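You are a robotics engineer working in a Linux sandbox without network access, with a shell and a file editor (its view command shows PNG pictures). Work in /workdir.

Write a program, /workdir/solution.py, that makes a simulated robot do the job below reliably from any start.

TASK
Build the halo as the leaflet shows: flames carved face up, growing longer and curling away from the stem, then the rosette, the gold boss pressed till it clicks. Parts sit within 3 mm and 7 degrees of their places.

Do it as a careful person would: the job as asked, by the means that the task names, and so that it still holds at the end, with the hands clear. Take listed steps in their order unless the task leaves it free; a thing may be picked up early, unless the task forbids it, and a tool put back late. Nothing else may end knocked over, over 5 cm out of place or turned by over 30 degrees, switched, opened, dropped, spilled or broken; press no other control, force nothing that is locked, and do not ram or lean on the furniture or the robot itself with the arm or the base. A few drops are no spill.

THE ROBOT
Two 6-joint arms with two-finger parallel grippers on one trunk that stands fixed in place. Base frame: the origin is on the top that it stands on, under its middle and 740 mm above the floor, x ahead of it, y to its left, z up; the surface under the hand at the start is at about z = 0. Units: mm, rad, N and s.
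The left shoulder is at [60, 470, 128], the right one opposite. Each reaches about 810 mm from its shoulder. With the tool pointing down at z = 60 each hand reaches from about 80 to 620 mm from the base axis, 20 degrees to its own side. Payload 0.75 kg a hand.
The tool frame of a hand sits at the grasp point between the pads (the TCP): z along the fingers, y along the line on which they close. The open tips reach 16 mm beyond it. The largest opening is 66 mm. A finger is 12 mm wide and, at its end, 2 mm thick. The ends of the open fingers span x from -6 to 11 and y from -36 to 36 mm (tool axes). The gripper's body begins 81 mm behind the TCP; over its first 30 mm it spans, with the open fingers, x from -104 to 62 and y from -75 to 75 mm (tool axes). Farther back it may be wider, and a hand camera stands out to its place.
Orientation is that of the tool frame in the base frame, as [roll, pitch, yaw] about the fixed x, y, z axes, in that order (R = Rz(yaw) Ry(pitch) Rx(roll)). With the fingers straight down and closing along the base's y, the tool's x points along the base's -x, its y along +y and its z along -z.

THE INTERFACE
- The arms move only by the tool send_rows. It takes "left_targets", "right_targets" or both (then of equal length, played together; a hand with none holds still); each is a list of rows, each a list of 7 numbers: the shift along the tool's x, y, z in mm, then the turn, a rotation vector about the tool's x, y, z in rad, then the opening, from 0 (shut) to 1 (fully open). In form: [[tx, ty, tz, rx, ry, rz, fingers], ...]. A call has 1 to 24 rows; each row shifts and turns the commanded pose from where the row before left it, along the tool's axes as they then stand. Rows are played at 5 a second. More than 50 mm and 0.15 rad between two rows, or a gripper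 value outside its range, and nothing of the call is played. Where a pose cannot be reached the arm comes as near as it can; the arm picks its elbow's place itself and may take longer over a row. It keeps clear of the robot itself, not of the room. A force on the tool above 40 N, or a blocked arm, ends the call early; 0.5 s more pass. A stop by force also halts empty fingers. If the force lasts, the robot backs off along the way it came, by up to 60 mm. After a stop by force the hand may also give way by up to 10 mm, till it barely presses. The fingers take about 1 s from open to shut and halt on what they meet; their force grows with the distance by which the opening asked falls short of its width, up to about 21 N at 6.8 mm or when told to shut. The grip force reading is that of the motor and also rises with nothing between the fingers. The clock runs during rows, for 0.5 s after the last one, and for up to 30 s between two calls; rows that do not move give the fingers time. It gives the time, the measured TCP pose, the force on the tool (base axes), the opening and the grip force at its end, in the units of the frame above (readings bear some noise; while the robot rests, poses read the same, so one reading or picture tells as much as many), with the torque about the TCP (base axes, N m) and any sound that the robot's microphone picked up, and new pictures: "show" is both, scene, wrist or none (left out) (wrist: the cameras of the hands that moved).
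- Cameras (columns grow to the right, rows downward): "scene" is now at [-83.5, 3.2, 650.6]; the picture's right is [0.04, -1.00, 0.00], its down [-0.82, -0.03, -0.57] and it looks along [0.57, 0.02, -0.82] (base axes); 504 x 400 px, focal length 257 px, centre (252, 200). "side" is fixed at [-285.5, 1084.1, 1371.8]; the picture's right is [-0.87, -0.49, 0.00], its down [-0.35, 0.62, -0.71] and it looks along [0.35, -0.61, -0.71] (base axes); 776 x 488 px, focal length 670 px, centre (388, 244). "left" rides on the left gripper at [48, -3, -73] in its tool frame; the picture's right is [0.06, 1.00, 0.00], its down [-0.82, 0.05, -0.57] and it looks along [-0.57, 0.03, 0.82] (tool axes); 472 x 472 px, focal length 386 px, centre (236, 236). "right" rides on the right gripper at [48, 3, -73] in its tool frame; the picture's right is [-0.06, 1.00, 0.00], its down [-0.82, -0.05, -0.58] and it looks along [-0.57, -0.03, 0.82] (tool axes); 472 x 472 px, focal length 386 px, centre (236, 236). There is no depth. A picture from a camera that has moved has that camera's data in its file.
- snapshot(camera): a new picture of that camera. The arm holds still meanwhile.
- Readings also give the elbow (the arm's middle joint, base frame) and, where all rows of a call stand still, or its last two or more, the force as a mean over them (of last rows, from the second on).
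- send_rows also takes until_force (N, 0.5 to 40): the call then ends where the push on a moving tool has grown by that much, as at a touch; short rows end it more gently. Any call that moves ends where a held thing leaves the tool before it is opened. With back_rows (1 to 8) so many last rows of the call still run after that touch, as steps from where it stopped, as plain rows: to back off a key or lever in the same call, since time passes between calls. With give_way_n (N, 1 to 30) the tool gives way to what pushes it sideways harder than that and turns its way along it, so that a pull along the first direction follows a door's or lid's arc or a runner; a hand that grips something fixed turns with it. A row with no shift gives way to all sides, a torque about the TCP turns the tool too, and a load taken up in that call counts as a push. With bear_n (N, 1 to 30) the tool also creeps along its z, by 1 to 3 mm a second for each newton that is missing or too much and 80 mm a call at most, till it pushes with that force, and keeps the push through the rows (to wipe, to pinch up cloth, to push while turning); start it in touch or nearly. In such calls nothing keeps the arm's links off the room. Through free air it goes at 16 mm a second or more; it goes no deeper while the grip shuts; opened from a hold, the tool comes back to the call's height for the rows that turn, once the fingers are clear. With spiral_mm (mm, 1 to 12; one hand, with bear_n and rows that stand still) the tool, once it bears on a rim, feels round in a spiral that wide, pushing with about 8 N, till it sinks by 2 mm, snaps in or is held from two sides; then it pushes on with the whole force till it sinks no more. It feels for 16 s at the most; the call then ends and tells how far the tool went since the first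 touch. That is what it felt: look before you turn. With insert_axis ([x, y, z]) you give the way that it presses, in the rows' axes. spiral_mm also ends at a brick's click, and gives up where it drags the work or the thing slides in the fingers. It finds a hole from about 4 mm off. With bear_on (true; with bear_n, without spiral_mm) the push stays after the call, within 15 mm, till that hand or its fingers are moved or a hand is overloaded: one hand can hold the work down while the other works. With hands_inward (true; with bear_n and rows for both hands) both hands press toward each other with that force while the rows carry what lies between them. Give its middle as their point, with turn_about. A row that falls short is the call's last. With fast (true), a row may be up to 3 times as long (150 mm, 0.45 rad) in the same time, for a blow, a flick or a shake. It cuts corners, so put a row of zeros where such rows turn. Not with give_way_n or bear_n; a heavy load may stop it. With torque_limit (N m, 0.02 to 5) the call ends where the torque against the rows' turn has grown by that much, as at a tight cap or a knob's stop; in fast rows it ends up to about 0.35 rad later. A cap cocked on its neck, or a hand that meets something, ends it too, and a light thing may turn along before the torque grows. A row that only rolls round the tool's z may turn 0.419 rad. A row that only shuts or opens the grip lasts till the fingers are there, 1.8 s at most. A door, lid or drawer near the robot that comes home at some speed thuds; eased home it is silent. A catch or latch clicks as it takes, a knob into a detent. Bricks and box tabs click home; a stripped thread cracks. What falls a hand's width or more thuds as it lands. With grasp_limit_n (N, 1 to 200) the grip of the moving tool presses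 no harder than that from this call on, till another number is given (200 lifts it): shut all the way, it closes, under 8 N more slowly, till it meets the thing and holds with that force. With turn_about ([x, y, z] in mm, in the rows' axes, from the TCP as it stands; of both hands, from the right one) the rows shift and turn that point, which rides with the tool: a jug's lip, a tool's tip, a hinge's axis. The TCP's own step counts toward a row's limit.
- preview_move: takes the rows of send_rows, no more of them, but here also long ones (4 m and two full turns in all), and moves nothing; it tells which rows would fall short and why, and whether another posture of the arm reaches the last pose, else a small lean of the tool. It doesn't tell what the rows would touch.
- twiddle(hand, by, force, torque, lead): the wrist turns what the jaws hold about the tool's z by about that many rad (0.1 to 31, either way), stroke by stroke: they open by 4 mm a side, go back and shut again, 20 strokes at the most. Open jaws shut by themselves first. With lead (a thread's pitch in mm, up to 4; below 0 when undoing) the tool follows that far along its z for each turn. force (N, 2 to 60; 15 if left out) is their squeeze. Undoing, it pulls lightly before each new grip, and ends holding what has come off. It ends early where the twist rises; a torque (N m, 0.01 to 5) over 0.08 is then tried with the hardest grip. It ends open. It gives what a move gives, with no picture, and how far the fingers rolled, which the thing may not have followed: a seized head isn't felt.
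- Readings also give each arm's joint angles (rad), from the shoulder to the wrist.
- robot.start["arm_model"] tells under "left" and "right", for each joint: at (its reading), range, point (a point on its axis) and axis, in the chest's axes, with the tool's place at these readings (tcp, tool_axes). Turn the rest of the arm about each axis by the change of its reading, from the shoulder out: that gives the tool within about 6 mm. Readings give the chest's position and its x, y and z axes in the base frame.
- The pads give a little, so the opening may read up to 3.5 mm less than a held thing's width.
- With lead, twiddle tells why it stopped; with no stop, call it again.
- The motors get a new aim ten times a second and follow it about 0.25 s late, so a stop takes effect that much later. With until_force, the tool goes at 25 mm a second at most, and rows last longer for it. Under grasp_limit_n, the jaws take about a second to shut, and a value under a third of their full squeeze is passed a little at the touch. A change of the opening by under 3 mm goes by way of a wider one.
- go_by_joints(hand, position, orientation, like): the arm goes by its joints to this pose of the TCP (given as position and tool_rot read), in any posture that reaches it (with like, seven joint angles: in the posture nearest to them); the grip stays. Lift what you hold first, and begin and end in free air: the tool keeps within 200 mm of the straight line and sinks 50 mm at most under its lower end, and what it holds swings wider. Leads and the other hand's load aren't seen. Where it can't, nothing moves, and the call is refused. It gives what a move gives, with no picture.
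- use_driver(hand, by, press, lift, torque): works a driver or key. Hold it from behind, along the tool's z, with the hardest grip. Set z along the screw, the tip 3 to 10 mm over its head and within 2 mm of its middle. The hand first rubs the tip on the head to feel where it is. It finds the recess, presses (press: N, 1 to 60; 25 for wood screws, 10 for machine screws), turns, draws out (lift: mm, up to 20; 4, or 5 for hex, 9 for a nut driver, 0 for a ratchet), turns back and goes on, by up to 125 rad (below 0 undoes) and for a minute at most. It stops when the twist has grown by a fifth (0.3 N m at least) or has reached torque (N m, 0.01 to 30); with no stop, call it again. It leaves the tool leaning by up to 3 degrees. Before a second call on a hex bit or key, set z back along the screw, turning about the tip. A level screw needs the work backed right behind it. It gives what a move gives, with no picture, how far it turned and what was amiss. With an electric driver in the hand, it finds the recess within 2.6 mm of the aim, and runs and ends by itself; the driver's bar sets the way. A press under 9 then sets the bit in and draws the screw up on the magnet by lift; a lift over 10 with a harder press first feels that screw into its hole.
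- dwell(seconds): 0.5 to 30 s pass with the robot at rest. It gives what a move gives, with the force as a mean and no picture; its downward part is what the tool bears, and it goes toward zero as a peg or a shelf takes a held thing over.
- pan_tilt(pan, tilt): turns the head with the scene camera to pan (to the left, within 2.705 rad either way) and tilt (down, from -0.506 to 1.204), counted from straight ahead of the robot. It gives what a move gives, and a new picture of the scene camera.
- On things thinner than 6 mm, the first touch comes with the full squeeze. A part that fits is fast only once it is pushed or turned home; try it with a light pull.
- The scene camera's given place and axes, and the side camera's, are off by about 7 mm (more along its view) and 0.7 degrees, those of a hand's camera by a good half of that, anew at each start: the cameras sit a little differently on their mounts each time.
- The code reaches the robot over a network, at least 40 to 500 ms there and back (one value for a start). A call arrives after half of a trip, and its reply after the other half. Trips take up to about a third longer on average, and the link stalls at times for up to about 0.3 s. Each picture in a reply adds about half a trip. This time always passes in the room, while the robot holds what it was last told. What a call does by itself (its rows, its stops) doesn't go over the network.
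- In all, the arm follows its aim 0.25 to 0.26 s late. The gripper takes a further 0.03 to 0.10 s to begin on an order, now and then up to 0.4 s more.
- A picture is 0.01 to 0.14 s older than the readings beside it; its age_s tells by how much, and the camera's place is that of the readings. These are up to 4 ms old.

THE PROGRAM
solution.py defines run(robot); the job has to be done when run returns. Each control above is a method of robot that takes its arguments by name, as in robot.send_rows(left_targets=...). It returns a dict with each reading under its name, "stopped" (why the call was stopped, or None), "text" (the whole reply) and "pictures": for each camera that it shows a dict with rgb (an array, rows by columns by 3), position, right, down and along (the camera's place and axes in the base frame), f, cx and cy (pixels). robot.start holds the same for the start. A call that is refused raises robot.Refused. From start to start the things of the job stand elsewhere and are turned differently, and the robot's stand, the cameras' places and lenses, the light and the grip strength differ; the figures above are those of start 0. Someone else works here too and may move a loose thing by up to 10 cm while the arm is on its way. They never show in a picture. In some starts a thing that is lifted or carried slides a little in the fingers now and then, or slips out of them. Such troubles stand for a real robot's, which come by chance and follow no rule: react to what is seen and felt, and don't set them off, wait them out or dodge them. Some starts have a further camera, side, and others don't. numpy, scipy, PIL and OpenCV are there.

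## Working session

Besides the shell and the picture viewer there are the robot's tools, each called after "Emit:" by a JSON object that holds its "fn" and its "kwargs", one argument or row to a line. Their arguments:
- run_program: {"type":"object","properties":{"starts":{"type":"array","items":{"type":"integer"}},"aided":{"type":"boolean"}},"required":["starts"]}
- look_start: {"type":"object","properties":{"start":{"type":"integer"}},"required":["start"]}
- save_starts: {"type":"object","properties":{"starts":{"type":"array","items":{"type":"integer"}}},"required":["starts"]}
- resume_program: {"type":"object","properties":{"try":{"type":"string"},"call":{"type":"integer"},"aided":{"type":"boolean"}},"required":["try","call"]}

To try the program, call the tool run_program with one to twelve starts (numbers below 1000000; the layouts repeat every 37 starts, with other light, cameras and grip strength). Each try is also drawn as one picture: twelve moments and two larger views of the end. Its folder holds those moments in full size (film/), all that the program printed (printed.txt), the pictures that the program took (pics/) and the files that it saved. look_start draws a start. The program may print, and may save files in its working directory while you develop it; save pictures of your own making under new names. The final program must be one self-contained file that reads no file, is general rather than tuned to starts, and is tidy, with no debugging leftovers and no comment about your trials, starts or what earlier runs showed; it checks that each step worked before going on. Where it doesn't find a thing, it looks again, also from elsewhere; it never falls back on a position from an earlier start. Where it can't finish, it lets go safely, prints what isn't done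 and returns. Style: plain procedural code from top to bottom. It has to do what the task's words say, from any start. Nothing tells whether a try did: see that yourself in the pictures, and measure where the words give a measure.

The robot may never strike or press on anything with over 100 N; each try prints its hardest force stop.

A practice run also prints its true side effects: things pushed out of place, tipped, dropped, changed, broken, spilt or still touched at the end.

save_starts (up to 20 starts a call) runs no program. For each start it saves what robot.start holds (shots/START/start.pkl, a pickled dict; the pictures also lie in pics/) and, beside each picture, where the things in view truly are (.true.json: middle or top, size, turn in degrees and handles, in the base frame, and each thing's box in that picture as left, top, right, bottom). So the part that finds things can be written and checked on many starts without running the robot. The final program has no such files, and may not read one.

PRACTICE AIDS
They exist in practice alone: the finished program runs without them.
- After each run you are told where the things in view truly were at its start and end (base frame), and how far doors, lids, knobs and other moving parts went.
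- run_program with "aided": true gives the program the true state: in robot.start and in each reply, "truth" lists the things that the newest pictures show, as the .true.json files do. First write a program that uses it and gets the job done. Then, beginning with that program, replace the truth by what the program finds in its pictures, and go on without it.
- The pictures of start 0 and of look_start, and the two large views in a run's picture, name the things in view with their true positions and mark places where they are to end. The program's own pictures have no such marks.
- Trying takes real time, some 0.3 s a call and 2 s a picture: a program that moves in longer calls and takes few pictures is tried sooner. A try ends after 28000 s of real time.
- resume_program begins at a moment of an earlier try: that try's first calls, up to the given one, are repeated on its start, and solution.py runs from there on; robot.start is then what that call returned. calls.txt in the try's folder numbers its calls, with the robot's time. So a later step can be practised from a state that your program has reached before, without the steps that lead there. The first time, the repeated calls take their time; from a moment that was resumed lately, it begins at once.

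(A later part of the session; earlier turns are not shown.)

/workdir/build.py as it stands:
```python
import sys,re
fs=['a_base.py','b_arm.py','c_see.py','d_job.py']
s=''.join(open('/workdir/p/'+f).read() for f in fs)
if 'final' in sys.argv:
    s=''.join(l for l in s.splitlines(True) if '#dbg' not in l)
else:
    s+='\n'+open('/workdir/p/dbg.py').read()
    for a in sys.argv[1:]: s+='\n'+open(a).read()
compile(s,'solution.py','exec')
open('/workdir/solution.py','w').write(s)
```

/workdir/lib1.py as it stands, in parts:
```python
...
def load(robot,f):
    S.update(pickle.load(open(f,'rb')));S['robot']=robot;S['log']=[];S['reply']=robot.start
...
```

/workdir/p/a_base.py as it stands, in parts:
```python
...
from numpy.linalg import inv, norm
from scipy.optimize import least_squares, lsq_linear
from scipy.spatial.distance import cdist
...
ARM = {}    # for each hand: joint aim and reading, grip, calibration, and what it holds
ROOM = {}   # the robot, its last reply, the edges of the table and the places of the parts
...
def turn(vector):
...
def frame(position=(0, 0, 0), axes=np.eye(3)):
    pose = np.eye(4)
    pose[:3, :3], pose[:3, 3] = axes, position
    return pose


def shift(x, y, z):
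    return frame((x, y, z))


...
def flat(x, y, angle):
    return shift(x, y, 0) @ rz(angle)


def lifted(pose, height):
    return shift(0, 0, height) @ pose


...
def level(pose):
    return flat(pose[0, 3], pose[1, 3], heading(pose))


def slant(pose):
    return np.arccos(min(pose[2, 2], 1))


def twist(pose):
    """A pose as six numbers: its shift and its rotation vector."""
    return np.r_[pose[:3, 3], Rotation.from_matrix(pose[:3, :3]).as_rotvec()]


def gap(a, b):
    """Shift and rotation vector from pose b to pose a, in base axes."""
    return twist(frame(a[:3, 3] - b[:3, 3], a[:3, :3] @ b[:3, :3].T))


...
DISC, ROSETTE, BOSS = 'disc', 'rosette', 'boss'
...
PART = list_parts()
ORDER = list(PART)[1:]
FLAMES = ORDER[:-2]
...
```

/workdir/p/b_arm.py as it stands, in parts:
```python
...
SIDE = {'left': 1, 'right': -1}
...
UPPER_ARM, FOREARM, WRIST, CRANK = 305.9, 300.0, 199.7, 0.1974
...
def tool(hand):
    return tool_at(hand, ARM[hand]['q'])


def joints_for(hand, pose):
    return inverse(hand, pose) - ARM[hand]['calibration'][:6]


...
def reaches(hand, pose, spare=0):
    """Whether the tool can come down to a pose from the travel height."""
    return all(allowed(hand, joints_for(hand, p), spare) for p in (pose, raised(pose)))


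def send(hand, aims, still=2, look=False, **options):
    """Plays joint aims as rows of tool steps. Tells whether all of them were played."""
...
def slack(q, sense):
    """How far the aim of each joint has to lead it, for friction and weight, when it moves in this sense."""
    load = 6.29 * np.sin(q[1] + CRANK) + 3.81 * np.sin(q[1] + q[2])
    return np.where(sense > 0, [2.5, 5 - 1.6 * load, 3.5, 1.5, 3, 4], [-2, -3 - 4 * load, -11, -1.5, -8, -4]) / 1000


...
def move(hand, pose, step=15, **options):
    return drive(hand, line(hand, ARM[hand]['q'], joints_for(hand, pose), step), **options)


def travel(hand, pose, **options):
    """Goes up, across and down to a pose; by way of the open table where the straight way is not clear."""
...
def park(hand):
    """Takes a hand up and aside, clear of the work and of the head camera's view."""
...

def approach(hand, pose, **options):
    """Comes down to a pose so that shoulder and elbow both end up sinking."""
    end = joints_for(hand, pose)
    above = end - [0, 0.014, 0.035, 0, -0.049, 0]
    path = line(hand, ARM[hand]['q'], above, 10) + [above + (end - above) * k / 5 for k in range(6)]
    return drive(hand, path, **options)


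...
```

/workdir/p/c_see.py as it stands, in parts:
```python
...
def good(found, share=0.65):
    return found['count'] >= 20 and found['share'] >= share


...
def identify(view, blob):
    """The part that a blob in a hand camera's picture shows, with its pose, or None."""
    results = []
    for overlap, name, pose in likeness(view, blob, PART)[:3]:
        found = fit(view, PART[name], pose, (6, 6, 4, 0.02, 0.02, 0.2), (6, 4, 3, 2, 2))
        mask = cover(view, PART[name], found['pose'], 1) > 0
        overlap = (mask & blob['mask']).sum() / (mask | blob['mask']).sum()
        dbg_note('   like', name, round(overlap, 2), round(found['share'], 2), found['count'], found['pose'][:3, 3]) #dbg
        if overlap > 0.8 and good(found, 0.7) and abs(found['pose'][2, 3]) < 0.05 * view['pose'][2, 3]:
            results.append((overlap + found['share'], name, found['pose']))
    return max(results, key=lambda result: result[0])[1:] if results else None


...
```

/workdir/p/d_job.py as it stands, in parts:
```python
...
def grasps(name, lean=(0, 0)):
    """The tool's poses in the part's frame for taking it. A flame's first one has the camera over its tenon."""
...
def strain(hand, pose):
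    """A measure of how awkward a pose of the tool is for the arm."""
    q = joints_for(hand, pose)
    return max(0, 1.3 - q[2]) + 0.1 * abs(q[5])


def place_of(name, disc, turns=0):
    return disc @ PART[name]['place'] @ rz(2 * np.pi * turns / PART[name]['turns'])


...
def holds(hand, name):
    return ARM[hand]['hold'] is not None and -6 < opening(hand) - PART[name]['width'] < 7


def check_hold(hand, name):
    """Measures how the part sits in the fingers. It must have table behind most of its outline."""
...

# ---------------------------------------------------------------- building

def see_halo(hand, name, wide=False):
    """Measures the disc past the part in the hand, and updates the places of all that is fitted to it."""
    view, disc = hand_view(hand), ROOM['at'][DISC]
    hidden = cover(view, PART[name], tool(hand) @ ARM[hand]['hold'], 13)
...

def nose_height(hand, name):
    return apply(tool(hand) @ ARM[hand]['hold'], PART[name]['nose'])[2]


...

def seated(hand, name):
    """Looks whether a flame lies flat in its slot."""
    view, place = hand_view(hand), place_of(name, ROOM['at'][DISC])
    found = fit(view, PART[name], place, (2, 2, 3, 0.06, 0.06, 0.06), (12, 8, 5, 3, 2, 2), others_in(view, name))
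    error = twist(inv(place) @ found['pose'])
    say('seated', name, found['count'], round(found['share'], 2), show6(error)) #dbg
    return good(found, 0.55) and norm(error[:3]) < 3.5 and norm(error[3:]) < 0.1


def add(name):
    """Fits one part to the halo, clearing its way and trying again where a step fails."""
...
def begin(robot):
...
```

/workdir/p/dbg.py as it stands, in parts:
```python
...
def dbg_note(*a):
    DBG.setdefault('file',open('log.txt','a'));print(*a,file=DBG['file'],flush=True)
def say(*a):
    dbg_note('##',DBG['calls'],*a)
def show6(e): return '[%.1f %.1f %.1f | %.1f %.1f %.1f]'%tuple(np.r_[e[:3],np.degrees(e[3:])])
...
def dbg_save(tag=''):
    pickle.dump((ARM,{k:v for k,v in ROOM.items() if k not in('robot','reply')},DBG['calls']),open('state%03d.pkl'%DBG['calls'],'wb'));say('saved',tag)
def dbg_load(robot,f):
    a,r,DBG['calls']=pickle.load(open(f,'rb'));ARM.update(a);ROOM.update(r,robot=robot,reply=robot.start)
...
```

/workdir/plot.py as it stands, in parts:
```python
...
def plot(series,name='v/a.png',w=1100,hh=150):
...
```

```bash
cd /workdir && cat > e4.py <<'EOF'
def rec(hand,tag):
    A=ARM[hand];r=ROOM['reply']
    REC.append(dict(hand=hand,tag=tag,q=A['q'].copy(),aim=A['aim'].copy(),F=r[hand+'_wrist_force'],T=r[hand+'_torque'],j=r[hand+'_joint angles'],t=r['time']))
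REC=[]
def run(robot):
    begin(robot)
    ROOM['foot']=(ROOM['foot'][0],ROOM['foot'][1]*0+600)
    D=flat(200,0,np.pi/10);hand='right';park(hand)
    G=lifted(place_of('right long flame',D)@grasps('crown flame')[0],70)
    travel(hand,lifted(G,30));approach(hand,G);rec(hand,'start')
    for k in range(10): send(hand,[],still=1);rec(hand,'rest')
    for j,st in ((4,1),(3,1),(5,1),(0,.6),(2,1),(1,.8)):
        for s in [1]*20+[-1]*30+[1]*10:
            send(hand,[ARM[hand]['aim']+np.eye(6)[j]*s*st/1000],still=0);rec(hand,'j%d'%j)
    pickle.dump(REC,open('rec.pkl','wb'))
EOF
python3 build.py e4.py
```

```text
(no output)
```

Emit:
{"fn": "run_program", "kwargs": {
  "starts": [24],
  "aided": true
}}

```text
start 24: the program ran to its end; ended at 327 s after 376 calls; force stops 0; side effects: none; picture: runs/018_start24/film.png
truly, at the start (base frame, mm): halo disc middle [230.0, -18.0, 19.0], turned -52.0 degrees; crown flame middle [264.0, -248.0, 8.0], turned -145.0 degrees; left long flame middle [179.0, 311.0, 8.0], turned -88.0 degrees; right long flame middle [434.0, -301.0, 8.0], turned -78.0 degrees; left medium flame middle [370.0, 272.0, 8.0], turned -138.0 degrees; right medium flame middle [183.0, 173.0, 8.0], turned -24.0 degrees; left short flame middle [338.0, -360.0, 8.0], turned 126.0 degrees; right short flame middle [278.0, 296.0, 8.0], turned -149.0 degrees; left tiny flame middle [401.0, 91.0, 8.0], turned 60.0 degrees; right tiny flame middle [453.0, -149.0, 8.0], turned 11.0 degrees; lotus rosette middle [432.0, -51.0, 7.0], turned 134.0 degrees; gold boss middle [302.0, 144.0, 9.0], turned -9.0 degrees; lantern roof middle [365.0, 545.0, 32.0], turned -90.0 degrees; bud finial middle [240.0, 450.0, 21.0], turned -90.0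 degrees; battery candle middle [240.0, 650.0, 31.0], turned -90.0 degrees; lantern leaflet middle [618.0, 790.0, 133.0], turned -90.0 degrees
truly, at the end (base frame, mm): halo disc middle [230.0, -18.0, 19.0], turned -52.0 degrees; crown flame middle [264.0, -248.0, 8.0], turned -145.0 degrees; left long flame middle [179.0, 311.0, 8.0], turned -88.0 degrees; right long flame middle [434.0, -301.0, 8.0], turned -78.0 degrees; left medium flame middle [370.0, 272.0, 8.0], turned -138.0 degrees; right medium flame middle [183.0, 173.0, 8.0], turned -24.0 degrees; left short flame middle [338.0, -360.0, 8.0], turned 126.0 degrees; right short flame middle [278.0, 296.0, 8.0], turned -149.0 degrees; left tiny flame middle [401.0, 91.0, 8.0], turned 60.0 degrees; right tiny flame middle [453.0, -149.0, 8.0], turned 11.0 degrees; lotus rosette middle [432.0, -51.0, 7.0], turned 134.0 degrees; gold boss middle [302.0, 144.0, 9.0], turned -9.0 degrees; bud finial middle [240.0, 450.0, 21.0], turned -90.0 degrees; lantern roof middle [365.0, 545.0, 32.0], turned -90.0 degrees; battery candle middle [240.0, 650.0, 31.0], turned -90.0 degrees; halo leaflet middle [602.0, 73.0, 133.0], turned -90.0 degrees
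```

```bash
cd /workdir; cat plot.py | head -30; python3 -c "import matplotlib" 
```

```text
import numpy as np,cv2
def plot(series,name='v/a.png',w=1100,hh=150):
    out=[]
    for title,curves in series:
        im=np.full((hh,w,3),255,np.uint8);lo=min(np.min(c) for c in curves);hi=max(np.max(c) for c in curves)
        for c,col in zip(curves,[(200,0,0),(0,0,220),(0,150,0),(0,0,0)]):
            P=np.c_[np.linspace(40,w-5,len(c)),hh-8-(np.array(c)-lo)/(hi-lo+1e-9)*(hh-16)].astype(np.int32)
            cv2.polylines(im,[P],False,col,1,cv2.LINE_AA)
        cv2.putText(im,f'{title} {lo:.1f}..{hi:.1f}',(2,12),0,.4,(0,0,0));im[-1]=128;out.append(im)
    cv2.imwrite(name,np.vstack(out))Traceback (most recent call last):
  File "<string>", line 1, in <module>
    import matplotlib
ModuleNotFoundError: No module named 'matplotlib'
```

```bash
cd /workdir && cat > an4.py <<'EOF'
from tv import *
from plot import plot
R=pickle.load(open('runs/018_start24/rec.pkl','rb'))
A=np.array([r['aim'] for r in R]);Q=np.array([r['q'] for r in R]);J=np.array([np.delete(r['j'],2) for r in R]);F=np.array([r['F'] for r in R])
plot([('j%d'%j,[1000*(x[:,j]-A[0,j]) for x in (A,Q,J)]) for j in range(6)]+[('F',list(F.T))],w=1500,hh=160)
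EOF
python3 an4.py
```

```text
(no output)
```

View /workdir/v/a.png

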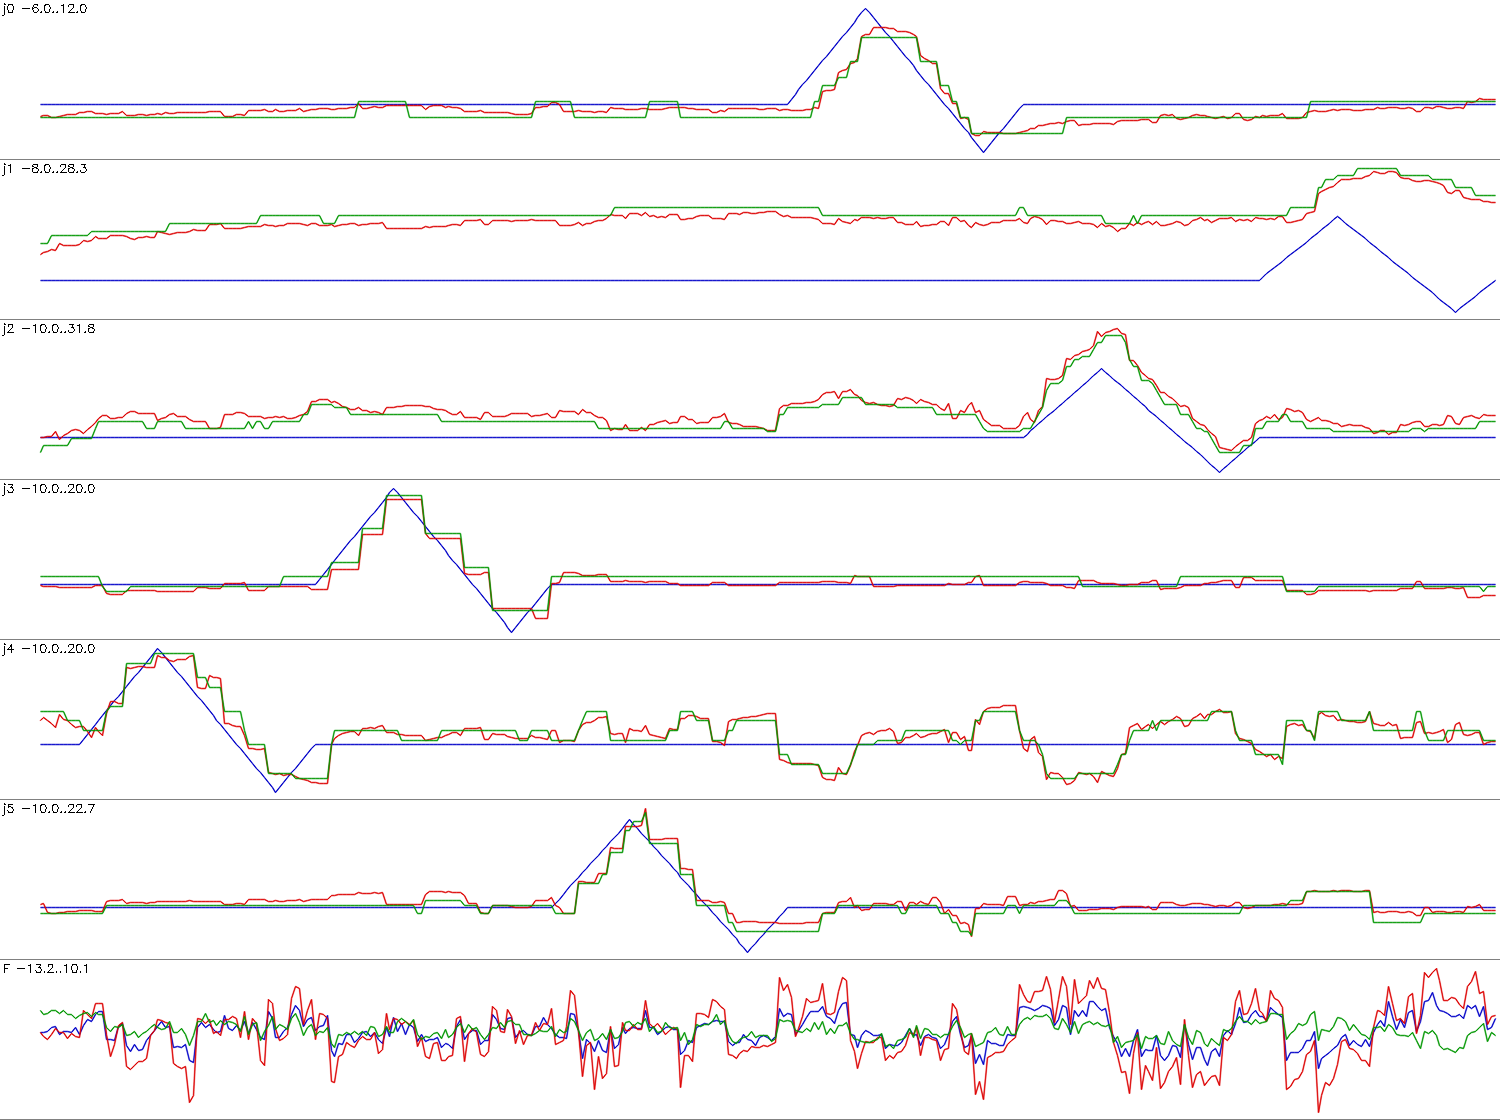

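```bash
cd /workdir && python3 - <<'EOF'
s=open('p/b_arm.py').read()
a=s.index('def approach(')
s=s[:a]+'''def stir(hand, pose, width, rows=18, **options):
    """Eases the tool to a pose while the wrist stirs, by so many mm at the tool, to work past friction."""
    q = joints_for(hand, pose)
    start = ARM[hand]['aim']
    end = q + 0.6 * slack(q, np.ones(6)) + 0.4 * slack(q, -np.ones(6)) - [0, 0, 0.004, 0, 0, 0]
    aims = []
    for row in range(1, rows + 1):
        size = width / WRIST * min(1, (rows - row) / 5)
        circling = np.array([0, 0, 0, np.sin(1.2 * row), np.sin(0.85 * row), np.sin(row + 1)])
        aims.append(start + (end - start) * min(1, 2 * row / rows) + size * circling)
    return send(hand, aims, still=0, **options)


'''
open('p/b_arm.py','w').write(s)
s=open('p/a_base.py').read().replace('import least_squares, lsq_linear','import least_squares');open('p/a_base.py','w').write(s)
s=open('p/d_job.py').read()
a=s.index('def nose_height(');b=s.index('def seated(')
s=s[:a]+'''def nose_of(hand, name):
    """The pose of the point of the held part that enters its slot or takes the peg."""
    return tool(hand) @ ARM[hand]['hold'] @ frame(PART[name]['nose'])


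def measure(hand, name, wide=False):
    """Checks the part in the fingers and the halo under it. Only a flame shows its outline there."""
    return (check_hold(hand, name) if name in FLAMES else holds(hand, name)) and see_halo(hand, name, wide)


def feel_home(hand, name, turns):
    """Lets the held part down under a light load, stirring, for as long as it sinks. Gives its nose's height."""
    arm, part = ARM[hand], PART[name]
    entry, home, nose = part['entry'], part['place'][2, 3], frame(part['nose'])
    bias, height, stalls = np.zeros(6), entry + 4, 0
    for step in range(24):
        aloft, inward = step < 2, (0.6 if height > entry - 1 else -1) * (name in FLAMES)
        goal = level(place_of(name, ROOM['at'][DISC], turns)) @ shift(inward, 0, 0) @ nose
        target = lifted(goal, entry + 4 if aloft else min(height, entry) - 4.5)
        aim = frame(target[:3, 3] + bias[:3], turn(bias[3:]) @ target[:3, :3]) @ inv(arm['hold'] @ nose)
        stir(hand, aim, 1.5 if aloft else 2.2, look=step > 0)
        if not holds(hand, name):
            return np.inf
        if step > 0:
            measure(hand, name)
        error = gap(target, nose_of(hand, name))
        bias = (bias + error * [0.5, 0.5, 0.7 * aloft, 0.3, 0.3, 0.3]).clip(-MOST_BIAS, MOST_BIAS)
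        sunk, height = height - nose_of(hand, name)[2, 3], nose_of(hand, name)[2, 3]
        dbg_note('   off', step, show6(twist(inv(level(place_of(name, ROOM['at'][DISC], turns)) @ nose) @ nose_of(hand, name))), 'bias', show6(bias), 'grasp', show6(twist(arm['grasp'] @ arm['hold']))) #dbg
        stalls = 0 if aloft or sunk > 0.7 else stalls + 1
        if height < home + 1.2 or stalls > 3:
            break
    return height


def insert(hand, name):
    """Brings the held part into its slot, or over the peg. Tells whether it is in far enough to be let go."""
    arm, part = ARM[hand], PART[name]
    turns = min(range(part['turns']), key=lambda k: strain(hand, place_of(name, ROOM['at'][DISC], k) @ arm['grasp']))
    for _ in range(3):
        say('insert', name, hand) #dbg
        goal = level(place_of(name, ROOM['at'][DISC], turns))
        travel(hand, lifted(goal, 60 if name in FLAMES else 68) @ arm['grasp'], look=True, still=3)
        if not measure(hand, name, wide=True) or slant(arm['grasp'] @ arm['hold']) > 0.12:
            return False
        pose = level(place_of(name, ROOM['at'][DISC], turns)) @ inv(arm['hold'])
        if not reaches(hand, lifted(pose, part['place'][2, 3]), -3):
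            return False
        move(hand, lifted(pose, part['entry'] + 8), 8, still=0)
        dbg_save(name + ' hover') #dbg
        height = feel_home(hand, name, turns)
        if not holds(hand, name) or height < part['entry'] - 4:
            return holds(hand, name)
        move(hand, lifted(tool(hand), 16), 3, still=0)
    return False


'''+s[b:]
s=s.replace("# ---------------------------------------------------------------- building\n","# ---------------------------------------------------------------- building\n\nMOST_BIAS = np.array([4, 4, 5, 0.02, 0.02, 0.02])\n\n")
s=s.replace("        if overlap > 0.8 and good","        if overlap > 0.8 and good")
open('p/d_job.py','w').write(s)
s=open('p/c_see.py').read()
s=s.replace("if overlap > 0.8 and good(found, 0.7) and","if overlap + found['share'] > 1.62 and good(found, 0.7) and")
open('p/c_see.py','w').write(s)
EOF
cat > e5.py <<'EOF'
def run(robot):
    dbg_load(robot,'/workdir/runs/014_start24/state101.pkl')
    for hand in SIDE:
        ARM[hand]['aim known']=False;park(hand)
    for name in ORDER:
        if not add(name):
            return
        dbg_save(name + ' done')
EOF
python3 build.py e5.py
```

```text
(no output)
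```

Emit:
{"fn": "resume_program", "kwargs": {
  "try": "014_start24",
  "call": 101,
  "aided": true
}}

```text
start 24: the program ran to its end; ended at 1249 s after 229 calls; force stops 0; side effects: none; picture: runs/019_start24/film.png
truly, at the start (base frame, mm): halo disc middle [230.0, -18.0, 19.0], turned -52.0 degrees; crown flame middle [264.0, -248.0, 8.0], turned -145.0 degrees; left long flame middle [179.0, 311.0, 8.0], turned -88.0 degrees; right long flame middle [434.0, -301.0, 8.0], turned -78.0 degrees; left medium flame middle [370.0, 272.0, 8.0], turned -138.0 degrees; right medium flame middle [183.0, 173.0, 8.0], turned -24.0 degrees; left short flame middle [338.0, -360.0, 8.0], turned 126.0 degrees; right short flame middle [278.0, 296.0, 8.0], turned -149.0 degrees; left tiny flame middle [401.0, 91.0, 8.0], turned 60.0 degrees; right tiny flame middle [453.0, -149.0, 8.0], turned 11.0 degrees; lotus rosette middle [432.0, -51.0, 7.0], turned 134.0 degrees; gold boss middle [302.0, 144.0, 9.0], turned -9.0 degrees; lantern roof middle [365.0, 545.0, 32.0], turned -90.0 degrees; bud finial middle [240.0, 450.0, 21.0], turned -90.0 degrees; battery candle middle [240.0, 650.0, 31.0], turned -90.0 degrees; lantern leaflet middle [618.0, 790.0, 133.0], turned -90.0 degrees
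truly, at the end (base frame, mm): halo disc middle [175.0, -25.0, 19.0], turned -63.0 degrees; crown flame middle [285.0, 32.0, 8.0], turned 26.0 degrees; left long flame middle [243.0, 67.0, 8.0], turned 62.0 degrees; right long flame middle [289.0, -23.0, 8.0], turned -9.0 degrees; left medium flame middle [186.0, 72.0, 8.0], turned 98.0 degrees; right medium flame middle [260.0, -72.0, 9.0], turned -45.0 degrees; left short flame middle [141.0, 44.0, 8.0], turned 136.0 degrees; right short flame middle [333.0, 226.0, 8.0], turned -41.0 degrees; left tiny flame middle [401.0, 91.0, 8.0], turned 60.0 degrees; right tiny flame middle [453.0, -149.0, 8.0], turned 11.0 degrees; lotus rosette middle [432.0, -51.0, 7.0], turned 134.0 degrees; gold boss middle [302.0, 144.0, 9.0], turned -9.0 degrees; bud finial middle [240.0, 450.0, 21.0], turned -90.0 degrees; halo leaflet middle [602.0, 73.0, 133.0], turned -90.0 degrees; lantern roof middle [365.0, 545.0, 32.0], turned -90.0 degrees; battery candle middle [240.0, 650.0, 31.0], turned -90.0 degrees
```

```bash
cd /workdir; grep "^##\|off\|STOP" runs/019_start24/log.txt | grep -v saved | cut -c1-130 | head -220
```

```text
## 106 pick crown flame right [9.0 0.0 18.5 | 0.0 0.0 180.0]
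## 110 put crown flame right [308.4 -234.9 0.0 | 0.0 0.0 86.2]
## 117 pick crown flame right [16.0 0.0 18.5 | 0.0 0.0 0.0]
## 121 insert crown flame right
   off 0 [0.2 -0.3 19.2 | -0.0 -0.1 -0.2] bias [0.1 0.2 0.5 | -0.0 0.0 0.1] grasp [-0.2 -1.1 0.7 | -0.0 0.5 -0.5]
   off 1 [-0.0 -0.6 20.8 | -0.3 0.2 0.0] bias [0.3 0.6 -0.0 | 0.1 0.0 0.0] grasp [-0.2 -1.1 0.8 | -0.2 0.7 -0.5]
   off 2 [0.8 2.3 15.8 | 0.2 1.7 0.7] bias [0.5 -0.4 -0.0 | 0.2 -0.5 -0.1] grasp [0.3 -1.2 1.2 | -0.5 2.8 -0.1]
   off 3 [0.6 0.0 11.0 | 0.1 8.3 0.2] bias [0.5 0.7 -0.0 | 1.0 -1.1 -0.5] grasp [0.2 -1.6 4.1 | -0.1 11.3 1.2]
   off 4 [0.0 0.1 3.2 | 1.1 -0.1 0.0] bias [0.5 0.7 -0.0 | 0.7 -1.1 -0.4] grasp [-0.6 -1.8 5.1 | 0.6 12.5 1.6]
   off 5 [0.5 0.1 2.6 | 0.9 -1.7 -0.2] bias [-0.0 -0.3 -0.0 | 0.3 -0.8 -0.3] grasp [-0.5 -1.8 5.0 | 0.7 12.4 1.6]
   off 6 [0.3 0.0 2.7 | 0.3 -1.0 0.0] bias [0.1 -0.1 -0.0 | 0.1 -0.5 -0.2] grasp [-0.6 -1.8 5.0 | 0.7 12.4 1.6]
   off 7 [0.3 -0.0 2.8 | 0.3 -0.5 0.2] bias [-0.5 -0.2 -0.0 | -0.0 -0.4 -0.0] grasp [-0.5 -1.8 5.0 | 0.8 12.5 1.6]
   off 8 [0.2 0.0 2.8 | 0.2 -0.8 -0.1] bias [-0.9 -0.6 -0.0 | -0.2 -0.2 0.1] grasp [-0.6 -1.8 5.0 | 0.7 12.4 1.6]
## 134 seated crown flame 167 1.0 [0.4 -0.1 -0.6 | -0.3 0.6 -0.2]
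## 136 pick left long flame left [16.0 -1.2 18.5 | 0.0 0.0 0.0]
## 140 insert left long flame left
   off 0 [-1.1 -1.7 22.8 | -0.5 0.2 -0.1] bias [-0.2 1.2 -2.0 | 0.1 0.1 0.0] grasp [-1.9 -0.3 0.3 | 0.7 -0.0 4.2]
   off 1 [-0.3 -0.8 22.3 | -0.6 0.9 0.2] bias [-0.3 1.9 -3.6 | 0.5 0.1 -0.0] grasp [-2.0 -0.4 0.7 | 0.6 0.6 4.2]
   off 2 [0.3 -0.0 13.3 | -0.5 0.2 0.5] bias [-0.5 2.3 -3.6 | 0.6 0.2 -0.1] grasp [-2.0 -0.4 0.7 | 0.5 0.5 4.2]
   off 3 [0.3 0.1 8.7 | 0.3 -0.4 -1.1] bias [0.1 1.5 -3.6 | 0.5 0.2 0.0] grasp [-2.0 -0.3 0.6 | 0.7 0.1 4.2]
   off 4 [-0.4 -0.0 6.6 | 0.0 0.4 0.5] bias [-0.5 2.7 -3.6 | 0.6 0.1 -0.1] grasp [-2.5 -0.4 1.1 | 1.2 0.1 4.3]
   off 5 [-0.5 -0.0 3.0 | 0.2 0.1 -0.4] bias [-0.7 1.9 -3.6 | 0.6 0.0 -0.1] grasp [-2.6 -0.4 1.1 | 1.4 0.1 4.4]
   off 6 [-0.6 -0.2 0.9 | -1.0 0.2 -0.2] bias [-1.3 2.9 -3.6 | 0.8 0.3 -0.1] grasp [-2.6 -0.4 1.2 | 1.2 0.2 4.4]
## 152 seated left long flame 191 1.0 [0.3 -0.6 -0.2 | -0.1 0.2 0.4]
## 154 pick right long flame right [16.0 1.2 18.5 | 0.0 0.0 0.0]
## 158 insert right long flame right
   off 0 [-0.2 0.5 20.8 | 0.2 -0.1 -0.1] bias [0.3 -0.3 -0.6 | -0.0 0.1 0.0] grasp [-3.1 0.2 1.7 | 0.3 1.1 -5.3]
   off 1 [0.5 1.0 20.9 | 0.5 -0.2 -0.2] bias [0.1 -1.0 -1.2 | -0.2 0.1 0.1] grasp [-3.0 0.2 1.6 | 0.4 1.0 -5.3]
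   off 2 [0.4 3.7 16.5 | 1.0 1.4 -0.1] bias [-0.5 -2.6 -1.2 | -0.6 -0.2 0.1] grasp [-3.1 0.2 2.0 | 0.4 2.5 -5.2]
   off 3 [0.8 0.1 14.9 | -1.2 5.0 0.1] bias [-0.7 -2.8 -1.2 | -0.7 -1.1 0.0] grasp [-3.2 -0.1 3.9 | -0.9 8.1 -4.9]
   off 4 [-0.1 -0.2 5.7 | -1.0 3.2 0.6] bias [-0.2 -1.3 -1.2 | -0.7 -1.1 0.2] grasp [-3.4 -0.1 5.5 | -1.0 12.4 -5.2]
   off 5 [0.4 0.0 2.9 | 0.6 -0.9 -0.6] bias [-1.6 -2.1 -1.2 | -0.8 -0.8 0.2] grasp [-3.5 -0.1 5.7 | -1.0 12.9 -5.1]
   off 6 [0.4 0.1 2.7 | 0.7 -1.0 -0.5] bias [-2.3 -2.3 -1.2 | -0.9 -0.5 0.2] grasp [-3.5 -0.1 5.7 | -0.9 13.0 -5.1]
   off 7 [0.6 0.0 3.0 | 0.2 -1.0 -0.6] bias [-2.6 -2.0 -1.2 | -0.9 -0.2 0.3] grasp [-3.4 -0.1 5.7 | -0.9 13.0 -5.1]
   off 8 [0.4 0.0 2.8 | 0.2 -0.5 -0.6] bias [-3.2 -2.1 -1.2 | -0.9 -0.0 0.3] grasp [-3.5 -0.1 5.8 | -1.0 13.0 -5.1]
   off 9 [0.4 0.1 3.0 | 0.4 -0.4 -0.7] bias [-3.8 -2.2 -1.2 | -1.0 0.1 0.3] grasp [-3.4 -0.1 5.8 | -1.0 13.1 -5.1]
## 172 seated right long flame 169 0.98 [-3.0 0.5 0.8 | -0.3 1.4 -1.1]
## 174 pick left medium flame left [16.0 -1.2 18.5 | 0.0 0.0 0.0]
## 179 insert left medium flame left
   off 0 [0.3 -0.3 20.9 | -0.3 0.1 0.1] bias [-0.2 0.2 -0.6 | 0.0 0.1 -0.0] grasp [-1.3 0.6 1.0 | 0.6 -0.2 0.7]
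   off 1 [0.5 1.6 20.7 | -0.1 0.9 -0.2] bias [0.5 0.2 -1.1 | 0.3 0.1 0.0] grasp [-1.3 0.7 1.0 | 0.5 0.4 0.5]
   off 2 [-0.2 0.1 12.4 | 0.8 -0.2 0.5] bias [0.6 0.6 -1.1 | 0.2 -0.1 -0.1] grasp [-1.5 0.5 1.2 | 1.3 -0.2 0.8]
   off 3 [-0.2 0.1 9.3 | -0.1 0.4 -0.1] bias [0.3 1.1 -1.1 | 0.4 -0.1 -0.1] grasp [-1.5 0.7 1.1 | 1.5 -0.4 0.8]
   off 4 [-0.4 0.1 6.4 | 0.0 0.0 0.2] bias [0.1 0.8 -1.1 | 0.4 -0.1 -0.1] grasp [-1.4 0.7 1.0 | 1.7 -0.7 0.8]
   off 5 [0.3 0.5 3.6 | -0.8 -0.2 -0.3] bias [-0.2 1.5 -1.1 | 0.3 0.2 0.0] grasp [-0.7 1.1 -0.1 | 1.3 -1.5 0.3]
   off 6 [-0.4 0.1 3.6 | -0.1 1.7 0.5] bias [-0.1 2.2 -1.1 | 0.8 0.2 -0.2] grasp [-1.5 0.7 1.1 | 1.1 -0.4 0.8]
   off 7 [-0.5 -0.1 0.9 | -0.4 0.7 0.4] bias [0.4 1.6 -1.1 | 1.0 0.3 -0.2] grasp [-1.5 0.5 1.4 | 0.7 0.2 0.8]
## 192 seated left medium flame 142 1.0 [-0.3 -2.1 0.6 | 0.2 0.6 0.3]
## 194 pick right medium flame left [16.0 1.2 18.5 | 0.0 0.0 0.0]
## 198 insert right medium flame left
   off 0 [-0.9 -0.7 21.4 | 0.1 0.0 0.1] bias [0.7 -0.4 -1.0 | -0.0 0.0 -0.0] grasp [1.3 0.2 0.7 | -0.2 0.6 -0.4]
   off 1 [1.4 -1.2 21.7 | -0.0 -0.4 -0.2] bias [1.0 0.1 -2.2 | 0.1 0.1 0.0] grasp [1.3 0.2 0.7 | -0.2 0.6 -0.5]
   off 2 [-0.0 0.2 15.2 | 0.1 5.6 -1.1] bias [1.2 0.3 -2.2 | -1.1 -0.9 0.5] grasp [0.9 0.6 2.4 | 0.0 6.7 -2.1]
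   off 3 [-0.4 0.3 5.6 | -0.2 -0.6 -1.4] bias [1.2 -0.3 -2.2 | -1.0 -0.8 0.6] grasp [0.1 0.6 3.3 | -0.6 7.5 -2.5]
   off 4 [1.5 -1.2 5.5 | -0.4 -2.1 -0.4] bias [0.9 1.1 -2.2 | -0.4 -0.6 0.8] grasp [-0.8 0.5 4.2 | -1.0 7.8 -2.9]
   off 5 [-1.4 0.1 5.5 | -0.3 -1.6 -1.8] bias [0.8 1.6 -2.2 | 0.0 -0.3 0.7] grasp [-0.9 0.5 4.4 | -1.2 8.0 -2.9]
   off 6 [-1.4 0.2 5.2 | -0.7 -1.5 -2.0] bias [0.0 1.8 -2.2 | 0.5 -0.2 0.7] grasp [-0.8 0.5 4.2 | -1.9 7.7 -3.1]
   off 7 [-1.7 0.2 4.9 | 0.2 -0.5 -1.8] bias [0.2 1.0 -2.2 | 0.6 -0.1 0.6] grasp [-1.0 0.5 4.3 | -2.1 7.5 -3.1]
## 210 seated right medium flame 143 0.99 [-2.8 1.1 3.9 | -0.8 2.0 -0.3]
## 212 pick left short flame right [16.0 -1.2 18.5 | 0.0 0.0 0.0]
## 217 insert left short flame right
   off 0 [-0.4 0.1 19.3 | -0.2 0.1 0.2] bias [-0.3 0.4 0.5 | -0.0 0.1 -0.0] grasp [-1.0 -1.1 0.3 | -0.1 1.2 0.4]
   off 1 [2.0 1.6 22.0 | -0.3 -0.3 -0.1] bias [0.7 0.3 -0.9 | -0.1 0.1 -0.0] grasp [-1.2 -1.2 1.0 | -0.2 1.1 0.5]
   off 2 [3.4 1.9 14.5 | -0.1 -1.2 -0.9] bias [2.2 -0.0 -0.9 | -0.4 -0.1 0.3] grasp [-0.4 -0.7 -0.3 | -0.2 0.2 -0.3]
   off 3 [0.7 0.3 13.3 | -0.8 0.9 0.1] bias [2.4 0.2 -0.9 | -0.4 0.2 0.2] grasp [-0.5 -0.8 0.0 | -0.9 0.8 -0.3]
   off 4 [0.4 0.3 11.5 | 0.6 0.2 -0.2] bias [2.6 0.4 -0.9 | -0.2 0.1 -0.0] grasp [-0.7 -0.9 0.3 | -0.6 1.1 0.0]
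   off 5 [0.4 0.3 5.0 | 0.0 0.5 -0.9] bias [2.9 0.8 -0.9 | -0.1 0.3 -0.0] grasp [-0.8 -0.9 0.4 | -0.8 1.3 -0.1]
   off 6 [0.3 0.3 1.2 | -0.2 0.3 -0.3] bias [2.8 0.5 -0.9 | -0.1 0.4 -0.0] grasp [-1.1 -0.9 0.7 | -1.1 1.7 -0.1]
## 228 seated left short flame 134 0.98 [0.4 -1.4 -0.6 | -0.5 2.0 0.3]
## 231 pick right short flame left [16.0 1.2 18.5 | 0.0 0.0 0.0]
## 236 put right short flame left [319.1 235.6 0.0 | 0.0 0.0 -41.6]
## 242 pick right short flame left [16.0 1.2 18.5 | 0.0 0.0 0.0]
## 246 put right short flame left [319.1 235.6 0.0 | 0.0 0.0 -41.6]
## 252 pick right short flame left [16.0 1.2 18.5 | 0.0 0.0 0.0]
## 256 put right short flame left [319.1 235.6 0.0 | 0.0 0.0 -41.6]
## 262 pick right short flame left [16.0 1.2 18.5 | 0.0 0.0 0.0]
## 266 put right short flame left [319.1 235.6 0.0 | 0.0 0.0 -41.6]
## 272 pick right short flame left [16.0 1.2 18.5 | 0.0 0.0 0.0]
## 276 put right short flame left [319.1 235.6 0.0 | 0.0 0.0 -41.6]
## 282 pick right short flame left [16.0 1.2 18.5 | 0.0 0.0 0.0]
## 286 put right short flame left [319.1 235.6 0.0 | 0.0 0.0 -41.6]
## 292 pick right short flame left [16.0 1.2 18.5 | 0.0 0.0 0.0]
## 296 put right short flame left [319.1 235.6 0.0 | 0.0 0.0 -41.6]
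## 302 pick right short flame left [16.0 1.2 18.5 | 0.0 0.0 0.0]
## 306 put right short flame left [319.1 235.6 0.0 | 0.0 0.0 -41.6]
## 312 pick right short flame left [16.0 1.2 18.5 | 0.0 0.0 0.0]
## 316 put right short flame left [319.1 235.6 0.0 | 0.0 0.0 -41.6]
## 322 pick right short flame left [16.0 1.2 18.5 | 0.0 0.0 0.0]
## 326 put right short flame left [319.1 235.6 0.0 | 0.0 0.0 -41.6]
```

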